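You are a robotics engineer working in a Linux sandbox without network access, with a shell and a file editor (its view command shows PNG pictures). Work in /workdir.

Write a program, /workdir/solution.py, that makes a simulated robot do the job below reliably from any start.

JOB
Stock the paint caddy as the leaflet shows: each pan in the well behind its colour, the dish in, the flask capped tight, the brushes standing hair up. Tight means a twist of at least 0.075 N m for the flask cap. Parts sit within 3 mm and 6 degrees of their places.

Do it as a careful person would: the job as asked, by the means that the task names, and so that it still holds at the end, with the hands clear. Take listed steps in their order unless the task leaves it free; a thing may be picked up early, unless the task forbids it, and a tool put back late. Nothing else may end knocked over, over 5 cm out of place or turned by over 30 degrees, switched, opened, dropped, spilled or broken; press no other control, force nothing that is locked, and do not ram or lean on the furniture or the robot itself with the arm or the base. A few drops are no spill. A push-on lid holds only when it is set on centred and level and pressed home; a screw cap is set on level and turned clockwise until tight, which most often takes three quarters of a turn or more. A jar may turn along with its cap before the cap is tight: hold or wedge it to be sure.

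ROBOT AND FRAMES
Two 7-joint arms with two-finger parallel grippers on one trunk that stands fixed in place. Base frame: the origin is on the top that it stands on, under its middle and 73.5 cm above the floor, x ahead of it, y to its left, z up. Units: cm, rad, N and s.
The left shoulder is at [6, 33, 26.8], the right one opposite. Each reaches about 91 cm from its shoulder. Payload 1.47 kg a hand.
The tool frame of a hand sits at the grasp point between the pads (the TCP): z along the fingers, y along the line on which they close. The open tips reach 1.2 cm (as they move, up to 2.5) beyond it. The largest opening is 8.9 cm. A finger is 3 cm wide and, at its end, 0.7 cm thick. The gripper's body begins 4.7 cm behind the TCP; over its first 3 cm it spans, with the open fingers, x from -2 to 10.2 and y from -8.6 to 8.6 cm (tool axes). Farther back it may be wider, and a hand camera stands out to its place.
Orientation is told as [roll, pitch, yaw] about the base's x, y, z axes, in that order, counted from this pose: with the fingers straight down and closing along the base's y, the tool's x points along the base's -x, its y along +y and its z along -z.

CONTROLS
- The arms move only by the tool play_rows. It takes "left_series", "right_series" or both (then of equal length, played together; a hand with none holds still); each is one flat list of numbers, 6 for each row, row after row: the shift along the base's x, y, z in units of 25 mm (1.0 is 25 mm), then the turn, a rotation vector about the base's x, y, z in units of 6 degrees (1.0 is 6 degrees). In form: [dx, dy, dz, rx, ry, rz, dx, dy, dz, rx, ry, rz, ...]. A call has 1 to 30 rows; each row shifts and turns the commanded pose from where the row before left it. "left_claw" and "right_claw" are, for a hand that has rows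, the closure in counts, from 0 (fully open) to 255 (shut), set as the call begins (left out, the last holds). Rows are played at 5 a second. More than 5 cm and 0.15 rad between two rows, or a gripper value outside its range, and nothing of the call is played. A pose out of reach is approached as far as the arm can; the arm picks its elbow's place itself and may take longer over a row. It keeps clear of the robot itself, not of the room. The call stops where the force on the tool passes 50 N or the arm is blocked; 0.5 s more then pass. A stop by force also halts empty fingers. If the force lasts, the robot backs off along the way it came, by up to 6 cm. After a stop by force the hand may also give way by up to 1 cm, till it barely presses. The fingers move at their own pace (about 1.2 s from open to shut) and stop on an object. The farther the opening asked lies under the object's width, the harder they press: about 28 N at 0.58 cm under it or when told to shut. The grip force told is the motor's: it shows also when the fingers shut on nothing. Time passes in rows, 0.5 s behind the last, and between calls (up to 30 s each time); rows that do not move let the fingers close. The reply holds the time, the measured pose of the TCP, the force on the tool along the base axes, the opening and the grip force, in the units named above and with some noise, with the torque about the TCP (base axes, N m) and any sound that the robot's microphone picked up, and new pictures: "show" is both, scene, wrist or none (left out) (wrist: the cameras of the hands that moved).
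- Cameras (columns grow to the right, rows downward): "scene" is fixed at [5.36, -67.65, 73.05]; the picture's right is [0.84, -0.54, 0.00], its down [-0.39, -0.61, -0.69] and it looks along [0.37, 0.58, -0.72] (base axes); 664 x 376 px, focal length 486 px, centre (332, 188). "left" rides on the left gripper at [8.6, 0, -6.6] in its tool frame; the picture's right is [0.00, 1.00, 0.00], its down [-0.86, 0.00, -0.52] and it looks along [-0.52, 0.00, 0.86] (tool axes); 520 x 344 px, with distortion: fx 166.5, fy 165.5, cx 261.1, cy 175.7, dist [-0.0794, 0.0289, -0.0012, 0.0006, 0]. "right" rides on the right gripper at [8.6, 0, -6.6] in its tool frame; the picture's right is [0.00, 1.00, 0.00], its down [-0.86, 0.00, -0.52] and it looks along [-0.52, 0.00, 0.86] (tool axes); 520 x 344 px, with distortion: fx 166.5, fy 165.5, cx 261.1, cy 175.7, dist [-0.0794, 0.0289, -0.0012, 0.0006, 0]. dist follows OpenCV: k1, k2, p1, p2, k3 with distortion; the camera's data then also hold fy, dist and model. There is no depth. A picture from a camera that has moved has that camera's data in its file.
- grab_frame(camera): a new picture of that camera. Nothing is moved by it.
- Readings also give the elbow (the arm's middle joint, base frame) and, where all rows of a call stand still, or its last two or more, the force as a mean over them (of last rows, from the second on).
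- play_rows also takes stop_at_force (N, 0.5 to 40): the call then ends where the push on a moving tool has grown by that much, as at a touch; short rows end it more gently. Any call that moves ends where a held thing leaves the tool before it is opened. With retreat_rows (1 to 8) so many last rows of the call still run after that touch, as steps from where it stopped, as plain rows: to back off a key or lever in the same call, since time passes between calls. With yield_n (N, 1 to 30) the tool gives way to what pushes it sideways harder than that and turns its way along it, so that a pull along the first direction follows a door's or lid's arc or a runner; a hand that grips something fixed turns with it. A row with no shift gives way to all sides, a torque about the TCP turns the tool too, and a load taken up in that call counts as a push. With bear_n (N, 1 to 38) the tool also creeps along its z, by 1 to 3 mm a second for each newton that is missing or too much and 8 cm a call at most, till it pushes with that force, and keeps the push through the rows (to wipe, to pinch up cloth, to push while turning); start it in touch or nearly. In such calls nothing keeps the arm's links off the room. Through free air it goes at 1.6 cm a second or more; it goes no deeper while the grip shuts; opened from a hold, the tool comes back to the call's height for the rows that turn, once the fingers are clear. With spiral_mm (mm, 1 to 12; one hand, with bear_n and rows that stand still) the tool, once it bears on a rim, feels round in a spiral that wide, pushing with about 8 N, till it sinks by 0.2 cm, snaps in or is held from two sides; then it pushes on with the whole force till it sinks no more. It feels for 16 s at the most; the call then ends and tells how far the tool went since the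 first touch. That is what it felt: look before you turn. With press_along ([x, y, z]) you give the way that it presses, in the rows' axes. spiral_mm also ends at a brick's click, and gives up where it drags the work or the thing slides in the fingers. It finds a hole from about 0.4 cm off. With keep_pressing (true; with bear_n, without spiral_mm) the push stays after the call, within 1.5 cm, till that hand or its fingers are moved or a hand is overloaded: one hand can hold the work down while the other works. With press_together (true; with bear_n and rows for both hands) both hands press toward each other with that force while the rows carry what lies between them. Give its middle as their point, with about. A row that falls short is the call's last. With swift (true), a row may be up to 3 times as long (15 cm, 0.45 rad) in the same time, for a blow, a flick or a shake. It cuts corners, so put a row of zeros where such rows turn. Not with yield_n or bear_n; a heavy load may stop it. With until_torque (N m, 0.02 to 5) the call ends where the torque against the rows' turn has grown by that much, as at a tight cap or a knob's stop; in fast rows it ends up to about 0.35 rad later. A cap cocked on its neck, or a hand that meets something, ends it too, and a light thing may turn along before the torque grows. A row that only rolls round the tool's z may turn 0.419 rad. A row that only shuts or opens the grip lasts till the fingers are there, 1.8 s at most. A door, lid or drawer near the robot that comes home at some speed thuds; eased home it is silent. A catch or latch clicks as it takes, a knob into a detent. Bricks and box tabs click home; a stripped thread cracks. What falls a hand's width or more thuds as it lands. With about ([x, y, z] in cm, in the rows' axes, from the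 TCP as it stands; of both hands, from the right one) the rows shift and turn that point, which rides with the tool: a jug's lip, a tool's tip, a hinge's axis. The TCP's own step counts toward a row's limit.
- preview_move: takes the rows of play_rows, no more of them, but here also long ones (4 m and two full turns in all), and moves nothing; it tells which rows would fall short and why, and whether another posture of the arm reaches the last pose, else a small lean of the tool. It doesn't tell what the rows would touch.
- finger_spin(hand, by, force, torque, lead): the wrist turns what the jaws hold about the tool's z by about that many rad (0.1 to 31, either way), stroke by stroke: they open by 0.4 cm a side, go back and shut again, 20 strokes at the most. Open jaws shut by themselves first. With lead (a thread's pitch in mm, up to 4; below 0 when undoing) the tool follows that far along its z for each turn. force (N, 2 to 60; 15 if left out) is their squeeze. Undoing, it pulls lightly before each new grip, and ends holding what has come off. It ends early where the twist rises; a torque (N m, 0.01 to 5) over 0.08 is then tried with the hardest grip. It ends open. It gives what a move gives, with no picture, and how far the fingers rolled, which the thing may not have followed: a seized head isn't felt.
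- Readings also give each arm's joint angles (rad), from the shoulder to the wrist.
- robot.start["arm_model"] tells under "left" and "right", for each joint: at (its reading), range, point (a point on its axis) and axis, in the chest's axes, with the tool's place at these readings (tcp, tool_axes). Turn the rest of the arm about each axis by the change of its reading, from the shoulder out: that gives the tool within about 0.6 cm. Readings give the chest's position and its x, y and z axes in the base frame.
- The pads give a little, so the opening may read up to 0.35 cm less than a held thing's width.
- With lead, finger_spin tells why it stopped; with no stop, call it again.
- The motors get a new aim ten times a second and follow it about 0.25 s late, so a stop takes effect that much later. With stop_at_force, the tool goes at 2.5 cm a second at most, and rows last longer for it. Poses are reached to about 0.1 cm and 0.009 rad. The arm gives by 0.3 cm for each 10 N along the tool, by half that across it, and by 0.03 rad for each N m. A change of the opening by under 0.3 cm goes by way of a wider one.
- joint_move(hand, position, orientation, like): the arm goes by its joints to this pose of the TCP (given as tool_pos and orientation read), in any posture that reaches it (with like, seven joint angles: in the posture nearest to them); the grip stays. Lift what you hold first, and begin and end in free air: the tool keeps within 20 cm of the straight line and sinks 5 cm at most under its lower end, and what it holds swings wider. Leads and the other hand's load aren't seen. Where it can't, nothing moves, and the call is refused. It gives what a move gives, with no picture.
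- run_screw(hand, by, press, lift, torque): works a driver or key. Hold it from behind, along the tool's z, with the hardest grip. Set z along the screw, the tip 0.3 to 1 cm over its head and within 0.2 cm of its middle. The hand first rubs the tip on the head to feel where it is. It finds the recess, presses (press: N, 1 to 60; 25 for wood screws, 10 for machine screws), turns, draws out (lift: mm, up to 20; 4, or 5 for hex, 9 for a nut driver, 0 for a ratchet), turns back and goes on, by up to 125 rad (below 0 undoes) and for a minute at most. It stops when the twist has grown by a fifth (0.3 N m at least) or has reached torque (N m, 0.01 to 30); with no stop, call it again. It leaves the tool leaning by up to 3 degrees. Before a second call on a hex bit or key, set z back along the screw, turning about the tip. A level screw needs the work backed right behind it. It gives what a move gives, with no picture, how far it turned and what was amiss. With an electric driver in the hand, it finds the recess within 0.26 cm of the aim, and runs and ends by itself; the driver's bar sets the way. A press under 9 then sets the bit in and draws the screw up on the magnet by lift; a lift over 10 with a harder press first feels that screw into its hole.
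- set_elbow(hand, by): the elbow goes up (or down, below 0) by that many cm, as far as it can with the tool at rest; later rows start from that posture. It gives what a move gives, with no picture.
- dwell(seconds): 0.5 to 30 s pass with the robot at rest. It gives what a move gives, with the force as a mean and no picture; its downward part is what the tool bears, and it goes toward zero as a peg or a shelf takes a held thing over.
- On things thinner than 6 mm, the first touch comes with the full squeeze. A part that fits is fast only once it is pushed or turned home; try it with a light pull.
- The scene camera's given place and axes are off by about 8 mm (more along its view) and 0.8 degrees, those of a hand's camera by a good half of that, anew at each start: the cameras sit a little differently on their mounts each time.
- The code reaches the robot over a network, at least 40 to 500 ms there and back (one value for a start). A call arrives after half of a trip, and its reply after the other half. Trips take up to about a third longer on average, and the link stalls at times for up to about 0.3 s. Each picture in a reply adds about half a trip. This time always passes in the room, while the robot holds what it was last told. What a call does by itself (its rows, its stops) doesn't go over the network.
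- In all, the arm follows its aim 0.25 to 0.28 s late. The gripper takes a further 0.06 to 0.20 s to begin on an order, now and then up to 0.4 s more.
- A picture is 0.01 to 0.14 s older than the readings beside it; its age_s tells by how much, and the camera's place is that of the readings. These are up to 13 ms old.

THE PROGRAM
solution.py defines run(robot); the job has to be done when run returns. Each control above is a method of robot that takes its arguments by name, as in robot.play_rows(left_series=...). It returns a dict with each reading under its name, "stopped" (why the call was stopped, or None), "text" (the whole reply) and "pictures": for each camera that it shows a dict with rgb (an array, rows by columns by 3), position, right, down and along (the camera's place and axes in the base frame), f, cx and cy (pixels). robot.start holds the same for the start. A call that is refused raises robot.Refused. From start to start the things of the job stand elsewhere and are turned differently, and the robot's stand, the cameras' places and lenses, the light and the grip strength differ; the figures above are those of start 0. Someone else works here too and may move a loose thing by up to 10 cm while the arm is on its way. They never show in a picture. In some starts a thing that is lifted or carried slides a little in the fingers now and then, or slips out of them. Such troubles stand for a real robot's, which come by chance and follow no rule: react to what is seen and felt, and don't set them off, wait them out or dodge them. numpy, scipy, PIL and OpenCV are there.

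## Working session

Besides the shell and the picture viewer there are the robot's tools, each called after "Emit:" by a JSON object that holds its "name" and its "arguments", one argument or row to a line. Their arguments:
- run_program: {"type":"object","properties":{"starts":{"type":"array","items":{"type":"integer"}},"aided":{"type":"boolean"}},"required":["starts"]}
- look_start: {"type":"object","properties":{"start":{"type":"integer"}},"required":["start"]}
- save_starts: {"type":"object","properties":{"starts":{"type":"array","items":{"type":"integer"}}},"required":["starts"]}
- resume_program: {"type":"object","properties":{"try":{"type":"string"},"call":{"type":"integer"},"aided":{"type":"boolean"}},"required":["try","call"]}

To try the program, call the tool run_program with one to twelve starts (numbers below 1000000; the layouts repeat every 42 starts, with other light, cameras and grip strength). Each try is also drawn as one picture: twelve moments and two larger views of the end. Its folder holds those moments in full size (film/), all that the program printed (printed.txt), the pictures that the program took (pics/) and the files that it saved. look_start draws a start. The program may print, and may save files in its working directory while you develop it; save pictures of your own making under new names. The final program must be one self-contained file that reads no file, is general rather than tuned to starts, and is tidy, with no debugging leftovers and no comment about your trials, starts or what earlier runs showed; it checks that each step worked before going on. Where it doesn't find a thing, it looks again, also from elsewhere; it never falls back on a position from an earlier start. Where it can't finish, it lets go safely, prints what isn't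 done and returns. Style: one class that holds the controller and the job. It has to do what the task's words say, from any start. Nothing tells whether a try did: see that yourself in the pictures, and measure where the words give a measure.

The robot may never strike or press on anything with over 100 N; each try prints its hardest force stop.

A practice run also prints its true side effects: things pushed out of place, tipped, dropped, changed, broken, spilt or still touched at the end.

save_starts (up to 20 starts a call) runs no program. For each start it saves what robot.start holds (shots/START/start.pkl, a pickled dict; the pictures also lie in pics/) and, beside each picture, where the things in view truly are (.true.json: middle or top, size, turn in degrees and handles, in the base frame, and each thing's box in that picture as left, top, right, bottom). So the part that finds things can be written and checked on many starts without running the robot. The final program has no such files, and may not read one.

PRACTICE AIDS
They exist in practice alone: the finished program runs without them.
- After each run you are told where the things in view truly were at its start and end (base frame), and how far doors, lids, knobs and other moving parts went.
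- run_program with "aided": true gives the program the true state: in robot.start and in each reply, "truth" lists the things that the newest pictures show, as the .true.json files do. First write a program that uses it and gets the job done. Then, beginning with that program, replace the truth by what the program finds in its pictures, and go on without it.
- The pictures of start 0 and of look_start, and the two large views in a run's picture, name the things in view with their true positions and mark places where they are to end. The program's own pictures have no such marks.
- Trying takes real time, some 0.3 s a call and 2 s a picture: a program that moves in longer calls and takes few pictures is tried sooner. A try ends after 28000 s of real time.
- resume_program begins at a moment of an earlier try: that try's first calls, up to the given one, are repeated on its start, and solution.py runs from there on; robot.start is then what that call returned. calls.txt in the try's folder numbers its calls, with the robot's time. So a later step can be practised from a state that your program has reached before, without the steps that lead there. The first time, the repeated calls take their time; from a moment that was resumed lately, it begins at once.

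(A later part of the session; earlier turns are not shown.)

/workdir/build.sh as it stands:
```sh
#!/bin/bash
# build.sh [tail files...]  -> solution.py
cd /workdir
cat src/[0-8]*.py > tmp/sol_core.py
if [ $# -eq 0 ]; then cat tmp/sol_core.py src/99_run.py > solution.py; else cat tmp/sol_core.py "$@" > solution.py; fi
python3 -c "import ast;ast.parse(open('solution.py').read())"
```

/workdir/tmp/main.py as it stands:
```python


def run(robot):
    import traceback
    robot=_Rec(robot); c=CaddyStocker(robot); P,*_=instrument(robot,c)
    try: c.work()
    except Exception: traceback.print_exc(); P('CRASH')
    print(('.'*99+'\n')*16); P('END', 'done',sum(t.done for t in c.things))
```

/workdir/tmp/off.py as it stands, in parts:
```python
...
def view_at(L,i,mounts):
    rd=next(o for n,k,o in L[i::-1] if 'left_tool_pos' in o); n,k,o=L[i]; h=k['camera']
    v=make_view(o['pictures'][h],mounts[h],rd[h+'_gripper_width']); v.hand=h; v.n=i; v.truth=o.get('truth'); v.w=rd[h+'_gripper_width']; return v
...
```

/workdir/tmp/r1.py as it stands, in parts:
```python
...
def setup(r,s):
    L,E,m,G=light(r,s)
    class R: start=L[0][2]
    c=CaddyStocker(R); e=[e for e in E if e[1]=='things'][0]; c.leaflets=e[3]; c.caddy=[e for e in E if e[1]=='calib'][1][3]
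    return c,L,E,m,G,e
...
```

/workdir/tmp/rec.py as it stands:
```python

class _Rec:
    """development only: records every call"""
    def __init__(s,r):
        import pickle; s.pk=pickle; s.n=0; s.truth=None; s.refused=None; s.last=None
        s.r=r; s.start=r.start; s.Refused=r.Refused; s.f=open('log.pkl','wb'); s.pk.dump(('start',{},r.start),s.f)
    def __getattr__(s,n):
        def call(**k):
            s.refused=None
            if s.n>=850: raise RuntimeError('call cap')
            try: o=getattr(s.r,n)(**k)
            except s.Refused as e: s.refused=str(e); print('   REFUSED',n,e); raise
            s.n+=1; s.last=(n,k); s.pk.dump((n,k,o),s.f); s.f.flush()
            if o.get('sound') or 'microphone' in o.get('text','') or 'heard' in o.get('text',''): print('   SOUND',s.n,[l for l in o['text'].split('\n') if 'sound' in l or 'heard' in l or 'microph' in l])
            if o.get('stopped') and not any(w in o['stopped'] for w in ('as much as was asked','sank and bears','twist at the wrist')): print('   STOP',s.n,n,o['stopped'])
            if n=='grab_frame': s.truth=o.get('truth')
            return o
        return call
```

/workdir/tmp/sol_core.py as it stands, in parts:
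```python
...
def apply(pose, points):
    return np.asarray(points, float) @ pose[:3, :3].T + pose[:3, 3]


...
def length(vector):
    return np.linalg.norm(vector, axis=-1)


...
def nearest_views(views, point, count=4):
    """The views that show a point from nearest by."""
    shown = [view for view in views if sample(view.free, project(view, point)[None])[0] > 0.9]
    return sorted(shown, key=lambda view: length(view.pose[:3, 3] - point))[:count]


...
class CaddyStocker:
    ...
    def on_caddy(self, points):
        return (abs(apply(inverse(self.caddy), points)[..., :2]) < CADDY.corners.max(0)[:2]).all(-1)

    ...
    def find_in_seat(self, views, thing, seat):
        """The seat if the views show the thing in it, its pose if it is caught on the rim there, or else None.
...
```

```bash
cd /workdir && cat tmp/p2.py tmp/p1.py tmp/r1.py tmp/off.py tmp/s7.py tmp/odd.sh; ls; ls runs 2>/dev/null | tail -30
```

```text
from p1 import *
def sim(s,verbose=False):
    c=make(s); red=c.things[-1]
    if red.pose is not None:
        for t,d,r in ((c.things[-3],3.5,.2),(c.things[-2],-3.5,.1)):
            side=unit(np.cross(UP,red.pose[:3,2])); t.pose=frame(red.pose[:3,2]*0+side*d+UP*r)@red.pose
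    out=[]; t0=time.time()
    for t in c.things:
        if t.pose is None: 
            if t.kind!='cap': out.append(t.name+' unknown')
            t.pose=c.caddy@t.seat; continue
        for k in range(3):
            t1=time.time(); w=c.plan(t)
            if w is None: out.append('!!!! %s NO PLAN r=%.1f'%(t.name,length(t.pose[:2,3]-c.arms['right'].base))); break
            h,g,place=w; hold=inverse(tool_frame(g.stance))@g.squared; cost,goal,st=c.best_setting(h,t,g,hold,place)
            p0=upright_posture(c.arms[h],g.stance)[1]; p1=upright_posture(c.arms[h],st)[1]
            dep=apply(t.pose,g.anchor)[2]-apply(tool_frame(g.stance),hand_shape(round(g.width,1)).corners)[:,2].min()
            if verbose or place is not None or min(p0,p1)<.08 or (t.kind!='brush' and (abs(g.stance[3])>.55 or h=='left' or g.width==2)) or (t.kind=='brush' and (h=='right' or g.stance[3]!=-.5)) or time.time()-t1>4:
                out.append('%s %s%s r%.1f>%.1f p%.2f>%.2f w%.1f o%.1f d%.2f play %.2f %.2f %.0fs'%(t.name,h[0],'' if place is None else ' STAGE',c.polar(h,g.stance)[0],c.polar(h,st)[0],g.stance[3],st[3],g.width,g.opening,dep,p0,p1,time.time()-t1))
            t.pose=goal
            if place is None: t.pose=c.caddy@t.seat; break
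    print(s,'%.0fs'%(time.time()-t0),*out,sep='\n    ',flush=True)
if __name__=='__main__':
    a=sys.argv[1:]; v=a[0]=='v'
    for s in a[v:]: sim(int(s),v)
from off import *
import time
class FR:
    Refused=Exception
def make(s):
    r=FR(); r.start=pickle.load(open(f'/workdir/shots/{s}/start.pkl','rb')); c=CaddyStocker(r); T=truth(s)
    cad=T['paint caddy']; c.caddy=frame((*cad['centre'][:2],0),turn(np.radians(cad['yaw'])))
    c.leaflets=[frame((max(cad['centre'][0]+27,max(v['centre'][0] for v in T.values())+5),cad['centre'][1],0))]
    for t in c.things:
        k=[v for n,v in T.items() if n.endswith(t.name.replace(' pan',' paint pan'))]
        if not k: continue
        k=k[0]
        if t.kind=='brush': t.pose=frame(k['centre'],turn(np.radians(k['yaw']),np.pi/2))@frame((0,0,-8)); t.k=k
        else: t.pose=frame((*k['centre'][:2],0),turn(np.radians(k['yaw']))); c.bare_places.append(t.pose[:2,3])
    return c
if __name__=='__main__':
    c=make(7)
    for t in c.things: print(t.name,None if t.pose is None else (t.pose[:3,3],t.pose[:3,2]))
    print(list(truth(7)))
"regression of the first survey"
from v import *
import time, sol_core as S
def setup(r,s):
    L,E,m,G=light(r,s)
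    class R: start=L[0][2]
    c=CaddyStocker(R); e=[e for e in E if e[1]=='things'][0]; c.leaflets=e[3]; c.caddy=[e for e in E if e[1]=='calib'][1][3]
    return c,L,E,m,G,e
if __name__=='__main__':
  for a in sys.argv[1:]:
    r,s=a.split('_'); c,L,E,m,G,e=setup(r,s); vs=[view_at(L,i,m) for i in G if i<=e[0]]
    t0=time.time(); c.find_things(vs,map_grid(),False); dt=time.time()-t0
    d={t.name:(None if t.pose is None or e[2][t.name] is None else round(misfit(t,t.pose,e[2][t.name]),2)) for t in c.things}
    sc=[]
    for t in c.things:
        if t.pose is not None:
            near=nearest_views(vs,t.last_place); sc.append((round(float(shape_score(near,t.shape,t.pose,c.screens(t))-.7*colour_miss(near,t,t.pose,c.screens(t))),2),t.name))
    print(a,'%.0fs'%dt,'diff',{k:v and float(v) for k,v in d.items() if v is None or v>.15},'worst',sorted(sc)[:4],flush=True)
    T=[v for k,v in truth(int(s)).items() if 'brush' in k]; t=c.things[-1]
    if T: print('   red brush err new',(t.last_place-T[0]['centre'])@t.pose[:3,:3],'old',(apply(e[2][t.name],t.middle)-T[0]['centre'])@t.pose[:3,:3])
import sys,pickle,glob,json; sys.path.insert(0,'/workdir/tmp')
from sol_core import *
np.set_printoptions(suppress=True,precision=3,linewidth=200)
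def load(run):
    f=open(glob.glob(f'/workdir/runs/{run}*')[0]+'/log.pkl','rb'); L=[]
    while True:
        try: L.append(pickle.load(f))
        except Exception: return L
def views_of(L,mounts=None):
    V=[]; rd=L[0][2]
    for i,(n,k,o) in enumerate(L):
        if 'left_tool_pos' in o: rd=o
        if n=='grab_frame':
            h=k['camera']; v=make_view(o['pictures'][h],np.zeros(6) if mounts is None else mounts[h],rd[h+'_gripper_width']); v.hand=h; v.n=i; v.truth=o.get('truth'); v.w=rd[h+'_gripper_width']; V.append(v)
    return V
def crop(v,P,items=(),size=(90,70),k=5,gain=None):
    c=project(v,np.array(P,float)); c=np.round(c)
    im=cv2.getRectSubPix(v.rgb,size,tuple(c)); im=cv2.resize(im,None,fx=k,fy=k,interpolation=cv2.INTER_CUBIC)
    im=np.clip(im*(gain or 1),0,255).astype(np.uint8)[:,:,::-1].copy()
    for shape,pose in items:
        pts,_=visible_edges(v,shape,pose)
        for u in (project(v,apply(pose,pts))-c+(np.array(size)-1)/2+.5)*k-.5: cv2.circle(im,tuple(np.round(u).astype(int).tolist()),1,(0,255,0),-1)
    im=im[::-1,::-1].copy(); cv2.putText(im,str(v.n),(3,14),0,.5,(0,255,255)); return im
def mont(ims,cols,out='/workdir/tmp/a.png'):
    ims=list(ims)
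    while len(ims)%cols: ims.append(ims[0]*0)
    cv2.imwrite(out,np.vstack([np.hstack(ims[i:i+cols]) for i in range(0,len(ims),cols)]))
def sc(items,mk):
    t=[]
    for v,pose in items:
        p,n=visible_edges(v,mk,pose); a,b=edge_strength(v,project(v,apply(pose,p)),n); t.append(a/(a+.15))
    return np.concatenate(t).mean()
def fitd(groups,mk,d0,s=.05,n=900,z=0):
    "groups: [(views,(x,y,yaw))]"
    k=len(groups)*3
    def poses(x): return [frame((x[3*i],x[3*i+1],z),turn(x[3*i+2])) for i in range(len(groups))]
    def f(x): return -sc([(v,P) for (vs,_),P in zip(groups,poses(x)) for v in vs],mk(*x[k:]))
    x=np.r_[np.concatenate([g[1] for g in groups]),d0]; best=f(x); rng=np.random.default_rng(0)
    for it in range(n):
        y=x.copy(); i=rng.integers(len(x),size=2); y[i]+=rng.normal(size=2)*s*(1-it/n/1.1)*np.where((i%3==2)&(i<k),.3,1); v=f(y)
        if v<best: best,x=v,y
    print(x,best); return mk(*x[k:]),poses(x)
def truth(s):
    T={}
    for f in sorted(glob.glob(f'/workdir/shots/{s%42}/pics/*.true.json')):
        d=json.load(open(f)); d=d if isinstance(d,list) else d.get('things',d)
        for t in d: T[t['name']]=t
    return T
def loadrun(r,s):
    d=f'/workdir/runs/{r}_start{s}'; L=load(f'{r}_start{s}/'[:-1]+'') if 0 else None
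    f=open(d+'/log.pkl','rb'); L=[]
    while True:
        try: L.append(pickle.load(f))
        except Exception: break
    return L,d
class LazyViews(list):
    pass
def view_at(L,i,mounts):
    rd=next(o for n,k,o in L[i::-1] if 'left_tool_pos' in o); n,k,o=L[i]; h=k['camera']
    v=make_view(o['pictures'][h],mounts[h],rd[h+'_gripper_width']); v.hand=h; v.n=i; v.truth=o.get('truth'); v.w=rd[h+'_gripper_width']; return v
def light(r,s):
    L,d=loadrun(r,s); E=[]; f=open(d+'/ev.pkl','rb')
    while True:
        try: E.append(pickle.load(f))
        except Exception: break
    m={'left':np.zeros(6),'right':np.zeros(6)}
    for e in E:
        if e[1]=='calib': m[e[2]]=e[4]
    return L,E,m,[i for i,x in enumerate(L) if x[0]=='grab_frame']
"aslant test"
from r1 import *
def aslant(views,t,seat,scr):
    st=np.arange(-.15,.16,.075); sh=np.array([(x,y,0) for x in st for y in st])
    level=shape_score(views,t.shape,scan_shape(views,t.shape,[seat],sh,scr),scr); poses=[]
    for yaw in np.arange(8)*np.pi/4:
        d=turn(yaw)[:,0]; reach=(t.shape.corners@d).max()
        poses.append(seat@nudged(frame(),-reach*d,.2*d,np.cross(d,UP)*np.arcsin(min(t.sink/2/reach,.5))))
    p=scan_shape(views,t.shape,poses,sh,scr)
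    return round(shape_score(views,t.shape,p,scr)-level,2)
for a in sys.argv[1:]:
    r,s=a.split('_'); c,L,E,m,G,e=setup(r,s); T={t.name:t for t in c.things}; cnt=0; n1=0; out=[]
    for i,ev in enumerate(E):
        end=next((x for x in E[i+1:] if x[1]=='state'),None)
        if end is None: break
        c.caddy=end[2]
        if ev[1]=='before' and ev[5] is not None and c.on_caddy(np.array(ev[5])):
            cnt+=1
            if cnt>1 and not (s=='74' and 490<ev[0]<700): continue
            idx=[g for g in G if ev[0]<g<=end[0]][:4]
        elif ev[1]=='placed' and ev[0]<520: idx=[ev[0]]
        else: continue
        vs=[view_at(L,g,m) for g in idx]; tru={t['name']:t for v in vs for t in v.truth or []}; st={}
        for t in c.things:
            k=[x for n,x in tru.items() if n.endswith(t.name.replace(' pan',' paint pan'))]
            seat=c.seat(t); st[t.name]=k[0]['tilt'] if k and length(np.array(k[0]['centre'])-apply(seat,t.middle))<.8 else None
            t.pose=seat if st[t.name] is not None or end[4][t.name][1] else None; t.last_place=apply(seat,t.middle)
        for t in c.things:
            if t.kind not in ('pan','dish') or st[t.name] is None or (len(vs)==1 and t.name!=ev[2]): continue
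            out.append((len(vs),st[t.name]>3,aslant(nearest_views(vs,t.last_place),t,c.seat(t),c.screens(t)),t.name[:5],ev[0]))
    for k in (1,4): print(s,k,'level',sorted([o[2:] for o in out if o[0]==k and not o[1]])[-4:],'ASLANT',[o[2:] for o in out if o[0]==k and o[1]],flush=True)
#!/bin/bash
# odd lines of a run
grep -E "FAILED|LOST|UNSEATED|PERCHED|UNTRACKED|REVIEW|SET ASIDE|STAGE|None|STOP|SOUND|REFUSED|PRESS|SPIRAL|CRASH|Error|Not done|END|found;" /workdir/runs/$1/printed.txt | sed 's/array(//g; s/he force on the tool changed by as muc.*//; s/np.False_/F/g; s/np.True_/T/g' | cut -c1-${2:-230}
build.sh
pics
runs
shots
solution.py
src
start0
tmp
009_start5
010_start0
011_start12
011_start19
011_start2
011_start23
011_start27
011_start5
012_start2
013_start2
014_start2
015_start0
015_start12
015_start19
015_start23
015_start5
015_start7
016_start43
016_start47
016_start54
016_start57
016_start67
016_start74
017_start57
018_start47
018_start50
018_start54
018_start57
018_start63
018_start74
```

```bash
cd /workdir && ./build.sh tmp/rec.py tmp/dbg.py tmp/main.py && cd tmp && (timeout 500 python3 p2.py 8 12 1 38 9 15 28 > p2a.txt 2>&1 & timeout 500 python3 p2.py 0 3 4 17 19 20 21 > p2b.txt 2>&1; wait); cat p2a.txt p2b.txt
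```

```text
8
    20s
    blue pan r r16.6>26.9 p-0.30>-0.30 w2.0 o3.4 d0.01 play 0.12 0.42 2s
    orange pan r STAGE r9.7>34.0 p-0.50>-0.50 w2.0 o5.6 d0.64 play 0.05 0.90 5s
    grey pan r r14.8>25.7 p0.62>0.62 w3.2 o4.6 d0.03 play 0.11 0.13 3s
    beige pan r r21.6>30.3 p0.00>0.00 w3.2 o4.6 d0.00 play 0.02 0.32 1s
12
    34s
    red pan r r40.3>22.6 p0.00>0.00 w3.2 o4.6 d0.00 play 0.32 0.06 1s
    black pan r r32.6>14.7 p-0.50>-0.50 w2.0 o3.4 d0.02 play 0.84 0.23 5s
    grey pan r STAGE r10.2>35.9 p-0.50>-0.50 w3.2 o5.4 d0.64 play 0.06 0.94 5s
    teal pan r r16.9>21.6 p-0.30>-0.30 w3.2 o4.6 d0.01 play 0.07 0.24 2s
    flask r r37.3>23.0 p0.00>0.00 w3.4 o4.8 d0.95 play 0.34 0.08 0s
1
    20s
    orange pan r STAGE r9.7>40.1 p-0.50>-0.50 w2.0 o5.0 d0.64 play 0.05 0.91 6s
    black brush l r25.8>38.4 p-0.30>1.27 w1.1 o2.5 d0.96 play 0.31 0.30 1s
    blue brush l r19.6>43.0 p-0.30>1.27 w0.9 o2.3 d0.96 play 0.13 0.33 1s
    red brush l r22.6>48.7 p-0.30>1.27 w0.7 o2.1 d0.96 play 0.22 0.41 1s
38
    22s
    pink pan r r22.5>38.8 p0.00>0.00 w3.2 o4.6 d0.00 play 0.05 0.38 1s
    orange pan r STAGE r10.2>34.7 p-0.50>-0.50 w2.0 o5.0 d0.64 play 0.06 0.93 6s
    teal pan r r15.4>41.8 p0.75>0.75 w3.2 o4.6 d0.03 play 0.18 0.30 5s
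    black brush l r26.2>46.1 p-0.30>1.27 w1.1 o2.5 d0.96 play 0.31 0.29 1s
9
    29s
    blue pan r r19.6>33.7 p-0.50>-0.50 w2.0 o4.2 d0.02 play 0.25 0.71 4s
    orange pan r STAGE r10.0>28.3 p-0.50>-0.50 w2.0 o5.0 d0.64 play 0.06 0.69 7s
    teal pan r r15.0>44.3 p0.90>0.90 w3.2 o4.6 d0.04 play 0.09 0.12 8s
15
    30s
    orange pan r STAGE r9.8>30.2 p-0.50>-0.50 w2.0 o5.0 d0.64 play 0.05 0.76 6s
    grey pan r r15.9>31.9 p-0.50>-0.50 w3.2 o4.6 d0.02 play 0.01 0.81 7s
    teal pan r STAGE r11.7>28.2 p-0.50>-0.50 w2.0 o3.4 d0.27 play 0.12 0.69 7s
28
    17s
    orange pan r STAGE r9.9>28.7 p-0.50>-0.50 w2.0 o3.4 d0.64 play 0.06 0.71 5s
    black brush l r34.8>46.2 p-0.30>1.27 w1.1 o2.5 d0.96 play 0.46 0.14 1s
    blue brush l r27.8>42.3 p-0.30>1.27 w0.9 o2.3 d0.96 play 0.33 0.29 1s
    red brush l r31.3>38.0 p-0.30>1.27 w0.7 o2.1 d0.96 play 0.44 0.25 1s
0
    20s
    pink pan r r22.5>32.3 p0.00>0.00 w3.2 o4.6 d0.00 play 0.05 0.34 1s
    orange pan r r11.8>28.6 p0.75>0.75 w3.2 o4.6 d0.03 play 0.08 0.23 3s
    teal pan r STAGE r10.6>28.2 p-0.50>-0.50 w2.0 o3.4 d0.27 play 0.08 0.69 7s
3
    26s
    pink pan r r22.9>40.1 p0.00>0.00 w3.2 o3.9 d0.00 play 0.06 0.39 1s
    orange pan r STAGE r10.7>38.7 p-0.50>-0.50 w2.0 o3.4 d0.27 play 0.09 1.00 9s
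    teal pan r r15.7>45.1 p0.62>0.62 w3.2 o4.6 d0.03 play 0.10 0.14 5s
    black brush l r25.9>45.0 p-0.30>1.27 w1.1 o2.5 d0.96 play 0.34 0.13 1s
    blue brush l r20.4>41.2 p-0.30>1.27 w0.9 o2.3 d0.96 play 0.19 0.28 1s
    red brush l r23.0>37.0 p-0.30>1.27 w0.7 o2.1 d0.96 play 0.26 0.24 1s
4
    23s
    blue pan r r10.0>27.1 p-0.50>-0.50 w2.0 o4.2 d-0.28 play 0.07 0.62 9s
    grey pan r r9.9>25.2 p-0.50>-0.50 w3.2 o5.4 d0.02 play 0.06 0.49 2s
    blue brush l r31.8>46.3 p-0.30>1.27 w0.9 o2.3 d0.96 play 0.56 0.25 1s
17
    21s
    orange pan r STAGE r10.1>37.2 p-0.50>-0.50 w2.0 o4.2 d0.27 play 0.07 0.98 9s
    grey pan unknown
    beige pan r r22.8>38.7 p0.00>0.00 w3.2 o4.6 d0.00 play 0.06 0.38 1s
    blue brush l r22.9>39.6 p-0.30>1.27 w0.9 o2.3 d0.96 play 0.26 0.22 1s
    red brush l r25.6>34.9 p-0.30>1.27 w0.7 o2.1 d0.96 play 0.34 0.19 1s
19
    20s
    orange pan r STAGE r10.2>41.0 p-0.50>-0.50 w2.0 o3.4 d0.64 play 0.06 0.93 7s
    brown pan r r22.6>35.1 p0.00>0.00 w3.2 o4.6 d0.00 play 0.06 0.35 1s
20
    15s
    blue pan unknown
    pink pan r r22.8>31.0 p0.00>0.00 w3.2 o4.6 d0.00 play 0.06 0.34 1s
    orange pan r r10.4>35.5 p-0.50>-0.50 w3.2 o4.6 d0.02 play 0.08 0.89 2s
    black pan r r27.7>23.0 p0.00>0.00 w3.2 o3.9 d0.00 play 0.23 0.08 1s
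    beige pan r r22.7>29.4 p0.00>0.00 w3.2 o4.6 d0.00 play 0.06 0.29 1s
    black brush l r31.8>54.6 p-0.30>1.27 w1.1 o2.5 d0.96 play 0.55 0.19 1s
    blue brush l r25.7>50.2 p-0.30>1.27 w0.9 o2.3 d0.96 play 0.36 0.36 2s
21
    18s
    blue pan unknown
    orange pan unknown
    grey pan r STAGE r10.3>41.1 p-0.50>-0.50 w2.0 o3.4 d0.27 play 0.07 1.03 9s
    beige pan r r22.8>39.6 p0.00>0.00 w3.2 o4.6 d0.00 play 0.06 0.39 1s
    black brush l r33.6>46.4 p-0.30>1.27 w1.1 o2.5 d0.96 play 0.48 0.16 1s
    blue brush l r26.9>41.9 p-0.30>1.27 w0.9 o2.3 d0.96 play 0.32 0.14 1s
    red brush l r30.2>37.8 p-0.30>1.27 w0.7 o2.1 d0.96 play 0.42 0.13 1s
```

```bash
cd /workdir/tmp && cat > s8.py <<'EOF'
"find_in_seat on recorded views"
from r1 import *
for a in sys.argv[1:]:
    r,s=a.split('_'); c,L,E,m,G,e=setup(r,s); cnt=0; out=[]
    for i,ev in enumerate(E):
        end=next((x for x in E[i+1:] if x[1]=='state'),None)
        if end is None: break
        c.caddy=end[2]
        if ev[1]=='before' and ev[5] is not None and c.on_caddy(np.array(ev[5])):
            cnt+=1
            if cnt>2: continue
            idx=[g for g in G if ev[0]<g<=end[0]][:4]
        elif ev[1]=='placed' and ev[0]<520: idx=[ev[0]]
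        else: continue
        vs=[view_at(L,g,m) for g in idx]; tru={t['name']:t for v in vs for t in v.truth or []}; st={}
        for t in c.things:
            k=[x for n,x in tru.items() if n.endswith(t.name.replace(' pan',' paint pan'))]
            seat=c.seat(t); st[t.name]=k[0]['tilt'] if k and length(np.array(k[0]['centre'])-apply(seat,t.middle))<.8 else None
            t.done=bool(st[t.name] is not None or end[4][t.name][1]); t.pose=seat if t.done else None; t.last_place=apply(seat,t.middle)
        for t in c.things:
            if len(vs)==1 and t.name!=ev[2]: continue
            near=nearest_views(vs,t.last_place)
            if not near: continue
            seat=c.seat(t); p=c.find_in_seat(near,t,seat); res='seat' if p is seat else 'none' if p is None else 'perch'
            exp='none' if not t.done else 'perch' if (st[t.name] or 0)>3 and t.kind!='brush' else 'seat'
            out.append(res==exp)
            if res!=exp: print('  ',s,ev[0],len(vs),t.name,'exp',exp,'got',res,st[t.name],flush=True)
    print(a,sum(out),len(out),flush=True)
EOF
(timeout 550 python3 s8.py 018_47 018_50 018_54 > s8a.txt 2>&1 & timeout 550 python3 s8.py 018_57 018_63 018_74 > s8b.txt 2>&1; wait); cat s8a.txt s8b.txt
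```

```text
018_47 53 53
018_50 52 52
018_54 53 53
018_57 53 53
018_63 53 53
018_74 42 42
```

Emit:
{"name": "run_program", "arguments": {
  "starts": [50,54,57,63,74,43],
  "aided": true
}}

```text
start 50: the program ran to its end; ended at 1017 s after 540 calls; force stops 0; side effects: none; picture: runs/019_start50/film.png
truly, at the start (base frame, cm): paint caddy middle [26.8, -14.6, 1.4], turned -99.0 degrees; yellow paint pan middle [35.0, -38.4, 0.7], turned -76.0 degrees; orange paint pan middle [11.7, -39.4, 0.7], turned -84.0 degrees; red paint pan middle [39.5, -30.3, 0.7], turned 93.0 degrees; pink paint pan middle [27.3, -37.9, 0.7], turned 33.0 degrees; purple paint pan middle [52.5, -38.4, 0.7], turned -109.0 degrees; blue paint pan middle [22.5, -31.9, 0.7], turned -84.0 degrees; teal paint pan middle [19.2, -43.2, 0.7], turned -74.0 degrees; green paint pan middle [28.4, -43.2, 0.7], turned -58.0 degrees; beige paint pan middle [27.6, -33.1, 0.7], turned -96.0 degrees; brown paint pan middle [42.4, -35.6, 0.7], turned -78.0 degrees; grey paint pan middle [19.8, -38.1, 0.7], turned -121.0 degrees; black paint pan middle [34.3, -33.3, 0.7], turned -101.0 degrees; mixing dish middle [45.0, -23.1, 0.9], turned 35.0 degrees; square water flask middle [43.0, -11.1, 3.1], turned -168.0 degrees; thin red brush middle [27.3, 10.5, 1.7], turned -89.0 degrees
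truly, at the end (base frame, cm): paint caddy middle [26.8, -14.6, 1.4], turned -99.0 degrees; yellow paint pan middle [30.2, -3.8, 2.9], turned 81.0 degrees; orange paint pan middle [29.7, -6.6, 2.9], turned 81.0 degrees; red paint pan middle [29.3, -9.3, 2.9], turned -98.0 degrees; pink paint pan middle [28.8, -12.1, 2.9], turned 81.0 degrees; purple paint pan middle [28.4, -14.8, 2.9], turned 81.0 degrees; blue paint pan middle [27.9, -17.6, 2.9], turned -99.0 degrees; teal paint pan middle [24.6, -2.9, 2.9], turned 81.0 degrees; green paint pan middle [24.2, -5.7, 2.9], turned 81.0 degrees; beige paint pan middle [23.8, -8.4, 2.9], turned -99.0 degrees; brown paint pan middle [23.2, -11.2, 2.9], turned 81.0 degrees; grey paint pan middle [22.8, -14.0, 2.9], turned -99.0 degrees; black paint pan middle [22.4, -16.8, 2.9], turned -99.0 degrees; mixing dish middle [22.0, -23.1, 3.1], turned -31.0 degrees; square water flask middle [29.5, -24.2, 4.3], turned 81.0 degrees; thin red brush middle [34.0, -5.1, 8.6], turned -174.0 degrees
uc
[493 914s]   placed blue brush True 1 sc 0.57 miss 0.37 seat [ 33.09 -11.04   8.6 ] []
[493 914s] PLAN red brush ('left', array([30.07, -0.85,  3.67, -0.5 ,  4.01]), 0.7, 2.1, '') dt 0.3
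[498 928s]   again red brush ok 1 [27.36 10.39  1.73] d [ 0.06 -0.12] sc 0.56 miss 0.19 [([27.3, 10.4, 1.7], -89.0, 90)]
[501 932s]   hold A [-0.08 -0.01] 0.1 deg sc 0.53 ('true-est', array([ 0.03,  0.03, -0.03]), 90)
[505 943s]   hold B [ 0.02 -0.03] -0.1 deg sc 0.52 ('true-est', array([-0.05, -0.03, -0.15]), 1)
[507 948s]   lower True err [0.04 0.   0.09] pitch 1.07  he force on the tool changed by as muc
[511 952s]   caddy UNTRACKED (array([ 26.76, -14.61,   0.  ]), -98.9)
[526 974s]   caddy True (array([ 26.84, -14.59,   0.  ]), -98.8)
[526 974s] REVIEW [34.02 -5.12  8.6 ] changed [] missing [] dt 9.9
[538 1002s] REVIEW [ 26.84 -14.59   0.  ] changed [] missing [] dt 10.4
...................................................................................................
...................................................................................................
...................................................................................................
...................................................................................................
...................................................................................................
...................................................................................................
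...................................................................................................
...................................................................................................
...................................................................................................
...................................................................................................
...................................................................................................
...................................................................................................
...................................................................................................
...................................................................................................
...................................................................................................
...................................................................................................

[540 1016s] END done 18

start 54: the program ran to its end; ended at 1390 s after 631 calls; force stops 0; side effects: none; picture: runs/019_start54/film.png
truly, at the start (base frame, cm): paint caddy middle [23.2, -24.8, 1.4], turned -79.0 degrees; yellow paint pan middle [34.4, -46.1, 0.7], turned -99.0 degrees; orange paint pan middle [9.5, -46.7, 0.7], turned -109.0 degrees; red paint pan middle [45.6, -40.5, 0.7], turned -82.0 degrees; pink paint pan middle [21.0, -51.6, 0.7], turned -92.0 degrees; purple paint pan middle [53.2, -41.9, 0.7], turned -59.0 degrees; blue paint pan middle [21.7, -42.2, 0.7], turned -87.0 degrees; teal paint pan middle [16.8, -45.9, 0.7], turned -2.0 degrees; green paint pan middle [48.8, -47.5, 0.7], turned -73.0 degrees; beige paint pan middle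 [27.1, -46.8, 0.7], turned -95.0 degrees; brown paint pan middle [46.0, -52.6, 0.7], turned -90.0 degrees; grey paint pan middle [9.4, -41.1, 0.7], turned -100.0 degrees; black paint pan middle [37.8, -39.3, 0.7], turned -87.0 degrees; mixing dish middle [40.3, -32.9, 0.9], turned -110.0 degrees; square water flask middle [42.3, -24.4, 3.1], turned -75.0 degrees; thin red brush middle [36.2, -2.4, 1.7], turned -102.0 degrees
truly, at the end (base frame, cm): paint caddy middle [22.6, -24.7, 1.4], turned -80.0 degrees; yellow paint pan middle [22.1, -13.5, 2.9], turned 101.0 degrees; orange paint pan middle [22.6, -16.2, 2.9], turned 101.0 degrees; red paint pan middle [23.1, -18.9, 2.9], turned 100.0 degrees; pink paint pan middle [23.6, -21.7, 2.9], turned 100.0 degrees; purple paint pan middle [24.1, -24.4, 2.9], turned 100.0 degrees; blue paint pan middle [24.6, -27.2, 2.9], turned 100.0 degrees; teal paint pan middle [16.6, -14.4, 2.9], turned 100.0 degrees; green paint pan middle [17.2, -17.2, 2.9], turned 100.0 degrees; beige paint pan middle [17.6, -19.9, 2.9], turned 100.0 degrees; brown paint pan middle [18.2, -22.7, 2.9], turned 101.0 degrees; grey paint pan middle [18.7, -25.5, 2.9], turned 100.0 degrees; black paint pan middle [19.2, -28.2, 2.9], turned -80.0 degrees; mixing dish middle [20.8, -34.4, 3.1], turned -96.0 degrees; square water flask middle [28.3, -32.9, 4.3], turned -169.0 degrees; thin red brush middle [26.3, -13.3, 8.6], turned 174.0 degrees
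566 1238s]   caddy UNTRACKED (array([ 22.57, -24.73,   0.  ]), -79.8)
[581 1264s] REVIEW [ 27.38 -19.29   8.6 ] changed [] missing [] dt 7.5
[581 1264s] PLAN red brush ('left', array([45.49, -0.88,  3.6 , -0.5 ,  3.81]), 0.7, 2.1, '') dt 0.4
[588 1288s]   again red brush ok 1 [36.22 -2.52  1.66] d [-0.07 -0.21] sc 0.47 miss 0.18 [([36.2, -2.4, 1.7], -102.0, 90)]
[591 1293s]   hold A [ 0.03 -0.05] 0.5 deg sc 0.50 ('true-est', array([ 0.03,  0.04, -0.  ]), 90)
[595 1304s]   hold B [-0.01 -0.08] 0.1 deg sc 0.39 ('true-est', array([-0.06,  0.05,  0.06]), 0)
[597 1310s]   lower True err [-0.03 -0.04 -0.06] pitch 1.06  he force on the tool changed by as muc
[601 1314s]   caddy UNTRACKED (array([ 22.64, -24.74,   0.  ]), -79.6)
[616 1340s] REVIEW [ 26.36 -13.38   8.6 ] changed [] missing [] dt 12.5
[628 1373s] REVIEW [ 22.66 -24.73   0.  ] changed [] missing [] dt 12.5
...................................................................................................
...................................................................................................
...................................................................................................
...................................................................................................
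...................................................................................................
...................................................................................................
...................................................................................................
...................................................................................................
...................................................................................................
...................................................................................................
...................................................................................................
...................................................................................................
...................................................................................................
...................................................................................................
...................................................................................................
...................................................................................................

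[630 1390s] END done 18

start 57: the program ran to its end; ended at 965 s after 498 calls; force stops 0; side effects: none; picture: runs/019_start57/film.png
truly, at the start (base frame, cm): paint caddy middle [23.8, -4.6, 1.4], turned -93.0 degrees; yellow paint pan middle [40.3, -18.1, 0.7], turned -77.0 degrees; orange paint pan middle [13.3, -26.7, 0.7], turned -91.0 degrees; red paint pan middle [46.4, -22.8, 0.7], turned -91.0 degrees; pink paint pan middle [16.2, -22.1, 0.7], turned -82.0 degrees; purple paint pan middle [47.1, -29.9, 0.7], turned -84.0 degrees; blue paint pan middle [11.4, -17.4, 0.7], turned -115.0 degrees; teal paint pan middle [17.3, -35.3, 0.7], turned -90.0 degrees; green paint pan middle [29.5, -31.8, 0.7], turned -78.0 degrees; beige paint pan middle [30.2, -25.6, 0.7], turned 31.0 degrees; brown paint pan middle [39.2, -30.6, 0.7], turned -82.0 degrees; grey paint pan middle [21.5, -29.4, 0.7], turned -75.0 degrees; black paint pan middle [40.2, -25.5, 0.7], turned 37.0 degrees; mixing dish middle [38.3, -11.0, 0.9], turned -127.0 degrees; square water flask middle [38.5, -3.4, 3.1], turned -95.0 degrees; thin red brush middle [33.5, 17.4, 1.7], turned -109.0 degrees
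truly, at the end (base frame, cm): paint caddy middle [24.0, -4.4, 1.4], turned -94.0 degrees; yellow paint pan middle [26.4, 6.7, 2.9], turned 86.0 degrees; orange paint pan middle [26.1, 3.9, 2.9], turned 86.0 degrees; red paint pan middle [25.9, 1.1, 2.9], turned 86.0 degrees; pink paint pan middle [25.7, -1.7, 2.9], turned -94.0 degrees; purple paint pan middle [25.6, -4.4, 2.9], turned 86.0 degrees; blue paint pan middle [25.4, -7.2, 2.9], turned -94.0 degrees; teal paint pan middle [20.8, 7.0, 2.9], turned 86.0 degrees; green paint pan middle [20.6, 4.3, 2.9], turned 86.0 degrees; beige paint pan middle [20.4, 1.5, 2.9], turned -94.0 degrees; brown paint pan middle [20.2, -1.3, 2.9], turned 86.0 degrees; grey paint pan middle [20.1, -4.1, 2.9], turned 86.0 degrees; black paint pan middle [19.9, -6.9, 2.9], turned -94.0 degrees; mixing dish middle [19.9, -13.2, 3.2], turned -14.0 degrees; square water flask middle [27.5, -13.8, 4.3], turned 87.0 degrees; thin red brush middle [30.4, 5.7, 8.6], turned -170.0 degrees
 ] 0.0 deg sc 0.59 
[455 879s]   hold B [0.01 0.07] -0.1 deg sc 0.49 
[458 885s]   lower True err [ 0.06 -0.08  0.1 ] pitch 1.07 PRESS 
[462 889s]   placed blue brush True 1 sc 0.58 miss 0.37 seat [30.05 -0.28  8.6 ] []
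[462 889s] PLAN red brush ('left', array([30.39, -0.52,  3.75, -0.5 ,  3.32]), 0.7, 2.1, '') dt 0.4
[467 902s]   again red brush ok 1 [33.68 17.42  1.81] d [0.08 0.03] sc 0.57 miss 0.20 [([33.5, 17.4, 1.8], -109.0, 90)]
[470 906s]   hold A [-0.14 -0.08] 0.7 deg sc 0.55 ('true-est', array([ 0.32,  0.01, -0.17]), 90)
[474 917s]   hold B [ 0.06 -0.03] -0.6 deg sc 0.45 ('true-est', array([-0.11,  0.04, -0.33]), 1)
[477 924s]   lower True err [0.04 0.02 0.26] pitch 1.07 PRESS 
[481 928s]   placed red brush True 1 sc 0.59 miss 0.29 seat [30.47  5.71  8.6 ] [([30.4, 5.7, 8.6], -170.0, 0)]
[496 951s] REVIEW [24.04 -4.36  0.  ] changed [] missing [] dt 9.1
...................................................................................................
...................................................................................................
...................................................................................................
...................................................................................................
...................................................................................................
...................................................................................................
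...................................................................................................
...................................................................................................
...................................................................................................
...................................................................................................
...................................................................................................
...................................................................................................
...................................................................................................
...................................................................................................
...................................................................................................
...................................................................................................

[498 965s] END done 18

start 63: the program ran to its end; ended at 866 s after 473 calls; force stops 0; side effects: none; picture: runs/019_start63/film.png
truly, at the start (base frame, cm): paint caddy middle [28.8, -3.9, 1.4], turned -91.0 degrees; yellow paint pan middle [42.9, -17.3, 0.7], turned -116.0 degrees; orange paint pan middle [10.7, -20.5, 0.7], turned -102.0 degrees; red paint pan middle [46.1, -22.7, 0.7], turned -69.0 degrees; pink paint pan middle [29.9, -26.9, 0.7], turned -83.0 degrees; purple paint pan middle [52.3, -30.5, 0.7], turned -68.0 degrees; blue paint pan middle [12.7, -12.6, 0.7], turned -88.0 degrees; teal paint pan middle [19.8, -20.5, 0.7], turned -112.0 degrees; green paint pan middle [39.7, -25.4, 0.7], turned -105.0 degrees; beige paint pan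 middle [26.3, -22.7, 0.7], turned -103.0 degrees; brown paint pan middle [40.8, -29.7, 0.7], turned -73.0 degrees; grey paint pan middle [13.6, -26.2, 0.7], turned -64.0 degrees; black paint pan middle [33.3, -21.4, 0.7], turned -9.0 degrees; mixing dish middle [41.3, -9.3, 0.9], turned -87.0 degrees; square water flask middle [40.4, -1.9, 3.1], turned -154.0 degrees; thin red brush middle [32.8, 18.2, 1.7], turned -102.0 degrees
truly, at the end (base frame, cm): paint caddy middle [28.8, -3.8, 1.4], turned -91.0 degrees; yellow paint pan middle [30.5, 7.3, 2.9], turned 89.0 degrees; orange paint pan middle [30.5, 4.6, 2.9], turned 89.0 degrees; red paint pan middle [30.5, 1.8, 2.9], turned 90.0 degrees; pink paint pan middle [30.5, -1.0, 2.9], turned 89.0 degrees; purple paint pan middle [30.5, -3.9, 2.9], turned 90.0 degrees; blue paint pan middle [30.4, -6.7, 2.9], turned 89.0 degrees; teal paint pan middle [25.0, 7.4, 2.9], turned -91.0 degrees; green paint pan middle [24.9, 4.6, 2.9], turned 89.0 degrees; beige paint pan middle [24.9, 1.9, 2.9], turned -91.0 degrees; brown paint pan middle [24.9, -1.0, 2.9], turned 89.0 degrees; grey paint pan middle [24.9, -3.8, 2.9], turned 90.0 degrees; black paint pan middle [24.8, -6.5, 2.9], turned 89.0 degrees; mixing dish middle [25.3, -12.9, 3.1], turned 3.0 degrees; square water flask middle [32.8, -13.0, 4.3], turned -1.0 degrees; thin red brush middle [34.7, 6.6, 8.6], turned -168.0 degrees
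0.43 
[434 788s]   lower True err [-0.05  0.01 -0.09] pitch 1.07  he force on the tool changed by as muc
[438 792s]   placed blue brush True 1 sc 0.59 miss 0.35 seat [34.61  0.52  8.6 ] []
[438 792s] PLAN red brush ('left', array([29.46, -0.52,  3.68, -0.5 ,  3.44]), 0.7, 2.1, '') dt 0.4
[443 805s]   again red brush ok 1 [32.93 18.21  1.74] d [-0.03  0.09] sc 0.57 miss 0.17 [([32.8, 18.2, 1.8], -102.0, 90)]
[446 809s]   hold A [0.02 0.  ] -0.0 deg sc 0.46 ('true-est', array([0.09, 0.02, 0.02]), 90)
[450 819s]   hold B [-0.02 -0.07] 0.2 deg sc 0.48 ('true-est', array([0.01, 0.05, 0.01]), 0)
[452 824s]   lower True err [ 0.01  0.05 -0.01] pitch 1.07  he force on the tool changed by as muc
[456 827s]   placed red brush True 1 sc 0.64 miss 0.30 seat [34.69  6.52  8.6 ] [([34.7, 6.6, 8.6], -168.0, 0)]
[471 851s] REVIEW [28.86 -3.91  0.  ] changed [] missing [] dt 10.8
...................................................................................................
...................................................................................................
...................................................................................................
...................................................................................................
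...................................................................................................
...................................................................................................
...................................................................................................
...................................................................................................
...................................................................................................
...................................................................................................
...................................................................................................
...................................................................................................
...................................................................................................
...................................................................................................
...................................................................................................
...................................................................................................

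[473 866s] END done 18

start 74: the program ran to its end; ended at 1037 s after 514 calls; force stops 0; side effects: none; picture: runs/019_start74/film.png
truly, at the start (base frame, cm): paint caddy middle [24.3, -13.1, 1.4], turned -103.0 degrees; yellow paint pan middle [35.1, -37.7, 0.7], turned -95.0 degrees; orange paint pan middle [10.0, -42.6, 0.7], turned -78.0 degrees; red paint pan middle [41.7, -31.7, 0.7], turned -92.0 degrees; pink paint pan middle [27.7, -36.2, 0.7], turned -73.0 degrees; purple paint pan middle [45.2, -38.8, 0.7], turned -97.0 degrees; blue paint pan middle [15.7, -33.4, 0.7], turned -112.0 degrees; teal paint pan middle [27.9, -41.6, 0.7], turned -109.0 degrees; green paint pan middle [39.9, -41.5, 0.7], turned 173.0 degrees; beige paint pan middle [24.0, -31.2, 0.7], turned -83.0 degrees; brown paint pan middle [35.0, -43.2, 0.7], turned -90.0 degrees; grey paint pan middle [16.4, -39.5, 0.7], turned -115.0 degrees; black paint pan middle [34.4, -32.8, 0.7], turned -97.0 degrees; mixing dish middle [39.9, -21.7, 0.9], turned -73.0 degrees; square water flask middle [41.6, -14.3, 3.1], turned -90.0 degrees; thin red brush middle [25.5, 9.4, 1.7], turned -86.0 degrees
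truly, at the end (base frame, cm): paint caddy middle [24.3, -13.3, 1.4], turned -103.0 degrees; yellow paint pan middle [28.4, -2.7, 2.9], turned 77.0 degrees; orange paint pan middle [27.8, -5.5, 2.9], turned 77.0 degrees; red paint pan middle [27.1, -8.2, 2.9], turned 77.0 degrees; pink paint pan middle [26.5, -10.9, 2.9], turned 76.0 degrees; purple paint pan middle [25.9, -13.7, 2.9], turned 76.0 degrees; blue paint pan middle [25.2, -16.3, 2.9], turned -104.0 degrees; teal paint pan middle [23.0, -1.5, 2.9], turned 77.0 degrees; green paint pan middle [22.4, -4.2, 2.9], turned -103.0 degrees; beige paint pan middle [21.7, -7.0, 2.9], turned 77.0 degrees; brown paint pan middle [21.1, -9.7, 2.9], turned 77.0 degrees; grey paint pan middle [20.4, -12.4, 2.9], turned 77.0 degrees; black paint pan middle [19.7, -15.1, 2.9], turned -103.0 degrees; mixing dish middle [18.8, -21.3, 3.1], turned -55.0 degrees; square water flask middle [26.2, -23.1, 4.3], turned 168.0 degrees; thin red brush middle [32.2, -4.3, 8.6], turned -148.0 degrees
s]   lower True err [-0.01  0.01 -0.08] pitch 1.06  he force on the tool changed by as muc
[479 956s]   placed blue brush True 1 sc 0.46 miss 0.36 seat [ 30.91 -10.33   8.6 ] []
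[479 956s] PLAN red brush ('left', array([29.98, -0.92,  3.63, -0.5 ,  4.13]), 0.7, 2.1, '') dt 0.4
[484 970s]   again red brush ok 1 [25.53  9.29  1.69] d [-0.07 -0.1 ] sc 0.53 miss 0.19 [([25.5, 9.4, 1.8], -86.0, 90)]
[487 975s]   hold A [-0.04 -0.03] 0.2 deg sc 0.51 ('true-est', array([-0.01, -0.05, -0.03]), 90)
[491 986s]   hold B [ 0.02 -0.08] -0.1 deg sc 0.46 ('true-est', array([ 0.14, -0.03,  0.02]), 0)
[493 992s]   lower True err [ 0.04  0.   -0.07] pitch 1.07  he force on the tool changed by as muc
[497 996s]   placed red brush True 1 sc 0.54 miss 0.27 seat [32.23 -4.47  8.6 ] [([32.2, -4.3, 8.6], -148.0, 0)]
[512 1022s] REVIEW [ 24.29 -13.4    0.  ] changed [] missing [] dt 9.9
...................................................................................................
...................................................................................................
...................................................................................................
...................................................................................................
...................................................................................................
...................................................................................................
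...................................................................................................
...................................................................................................
...................................................................................................
...................................................................................................
...................................................................................................
...................................................................................................
...................................................................................................
...................................................................................................
...................................................................................................
...................................................................................................

[514 1036s] END done 18

start 43: the program ran to its end; ended at 1105 s after 579 calls; force stops 0; side effects: none; picture: runs/019_start43/film.png
truly, at the start (base frame, cm): paint caddy middle [27.2, -2.4, 1.4], turned 95.0 degrees; yellow paint pan middle [34.5, -27.3, 0.7], turned -124.0 degrees; red paint pan middle [41.9, -21.5, 0.7], turned -92.0 degrees; pink paint pan middle [26.8, -27.5, 0.7], turned -96.0 degrees; purple paint pan middle [49.0, -23.1, 0.7], turned -123.0 degrees; blue paint pan middle [22.5, -22.2, 0.7], turned -88.0 degrees; teal paint pan middle [25.8, -34.5, 0.7], turned -101.0 degrees; green paint pan middle [41.2, -30.6, 0.7], turned -123.0 degrees; beige paint pan middle [27.6, -19.5, 0.7], turned -82.0 degrees; brown paint pan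 middle [31.1, -34.2, 0.7], turned -83.0 degrees; grey paint pan middle [16.1, -21.2, 0.7], turned -63.0 degrees; black paint pan middle [36.7, -22.5, 0.7], turned -95.0 degrees; mixing dish middle [42.2, -12.5, 0.9], turned -98.0 degrees; square water flask middle [41.0, -3.9, 3.1], turned -83.0 degrees; thin red brush middle [25.1, 19.6, 1.7], turned -94.0 degrees; medium blue brush middle [24.9, 16.0, 1.8], turned -94.0 degrees
truly, at the end (base frame, cm): paint caddy middle [27.5, -2.2, 1.4], turned 95.0 degrees; yellow paint pan middle [26.9, -13.5, 2.9], turned 95.0 degrees; orange paint pan middle [26.7, -10.7, 2.9], turned 95.0 degrees; red paint pan middle [26.4, -7.9, 2.9], turned -85.0 degrees; pink paint pan middle [26.2, -5.1, 2.9], turned -85.0 degrees; purple paint pan middle [25.9, -2.3, 2.9], turned 95.0 degrees; blue paint pan middle [25.7, 0.4, 2.9], turned -85.0 degrees; teal paint pan middle [32.5, -13.0, 2.9], turned -84.0 degrees; green paint pan middle [32.2, -10.2, 2.9], turned 95.0 degrees; beige paint pan middle [31.9, -7.4, 2.9], turned 95.0 degrees; brown paint pan middle [31.7, -4.6, 2.9], turned 95.0 degrees; grey paint pan middle [31.4, -1.9, 2.9], turned 95.0 degrees; black paint pan middle [31.1, 0.9, 2.9], turned 95.0 degrees; mixing dish middle [30.1, 7.2, 3.1], turned 1.0 degrees; square water flask middle [22.5, 6.5, 4.3], turned -84.0 degrees; thin red brush middle [22.8, -13.2, 8.6], turned 140.0 degrees
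, 19.6, 1.8], -94.0, 90)]
[514 977s]   hold A [-0.17 -0.05] 0.5 deg sc 0.56 ('true-est', array([ 0.27,  0.04, -0.15]), 90)
[520 993s]   hold B [0.01 0.03] -0.1 deg sc 0.51 ('true-est', array([-0.14, -0.06, -0.3 ]), 1)
[520 993s]   caddy UNTRACKED (array([27.45, -2.18,  0.  ]), 95.4)
[538 1020s] CADDY left {} 4 (array([27.47, -2.15,  0.  ]), 95.3, 'tilt', 0.0) [-0.008, 0.079, 0.134, 0.002, 0.006, 0.012]
[543 1030s]   hold B [-0.  -0.1] 0.0 deg sc 0.55 ('true-est', array([-0.13, -0.1 , -0.23]), 1)
[543 1030s]   caddy UNTRACKED (array([27.47, -2.15,  0.  ]), 95.3)
[545 1034s]   lower True err [ 0.02 -0.04  0.25] pitch 1.06  he force on the tool changed by as muc
[549 1038s]   caddy UNTRACKED (array([27.47, -2.15,  0.  ]), 95.3)
[564 1061s] REVIEW [ 22.76 -13.14   8.6 ] changed [] missing [] dt 9.7
[576 1089s] REVIEW [27.48 -2.15  0.  ] changed [] missing [] dt 11.3
...................................................................................................
...................................................................................................
...................................................................................................
...................................................................................................
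...................................................................................................
...................................................................................................
...................................................................................................
...................................................................................................
...................................................................................................
...................................................................................................
...................................................................................................
...................................................................................................
...................................................................................................
...................................................................................................
...................................................................................................
...................................................................................................

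[578 1104s] END done 18
```

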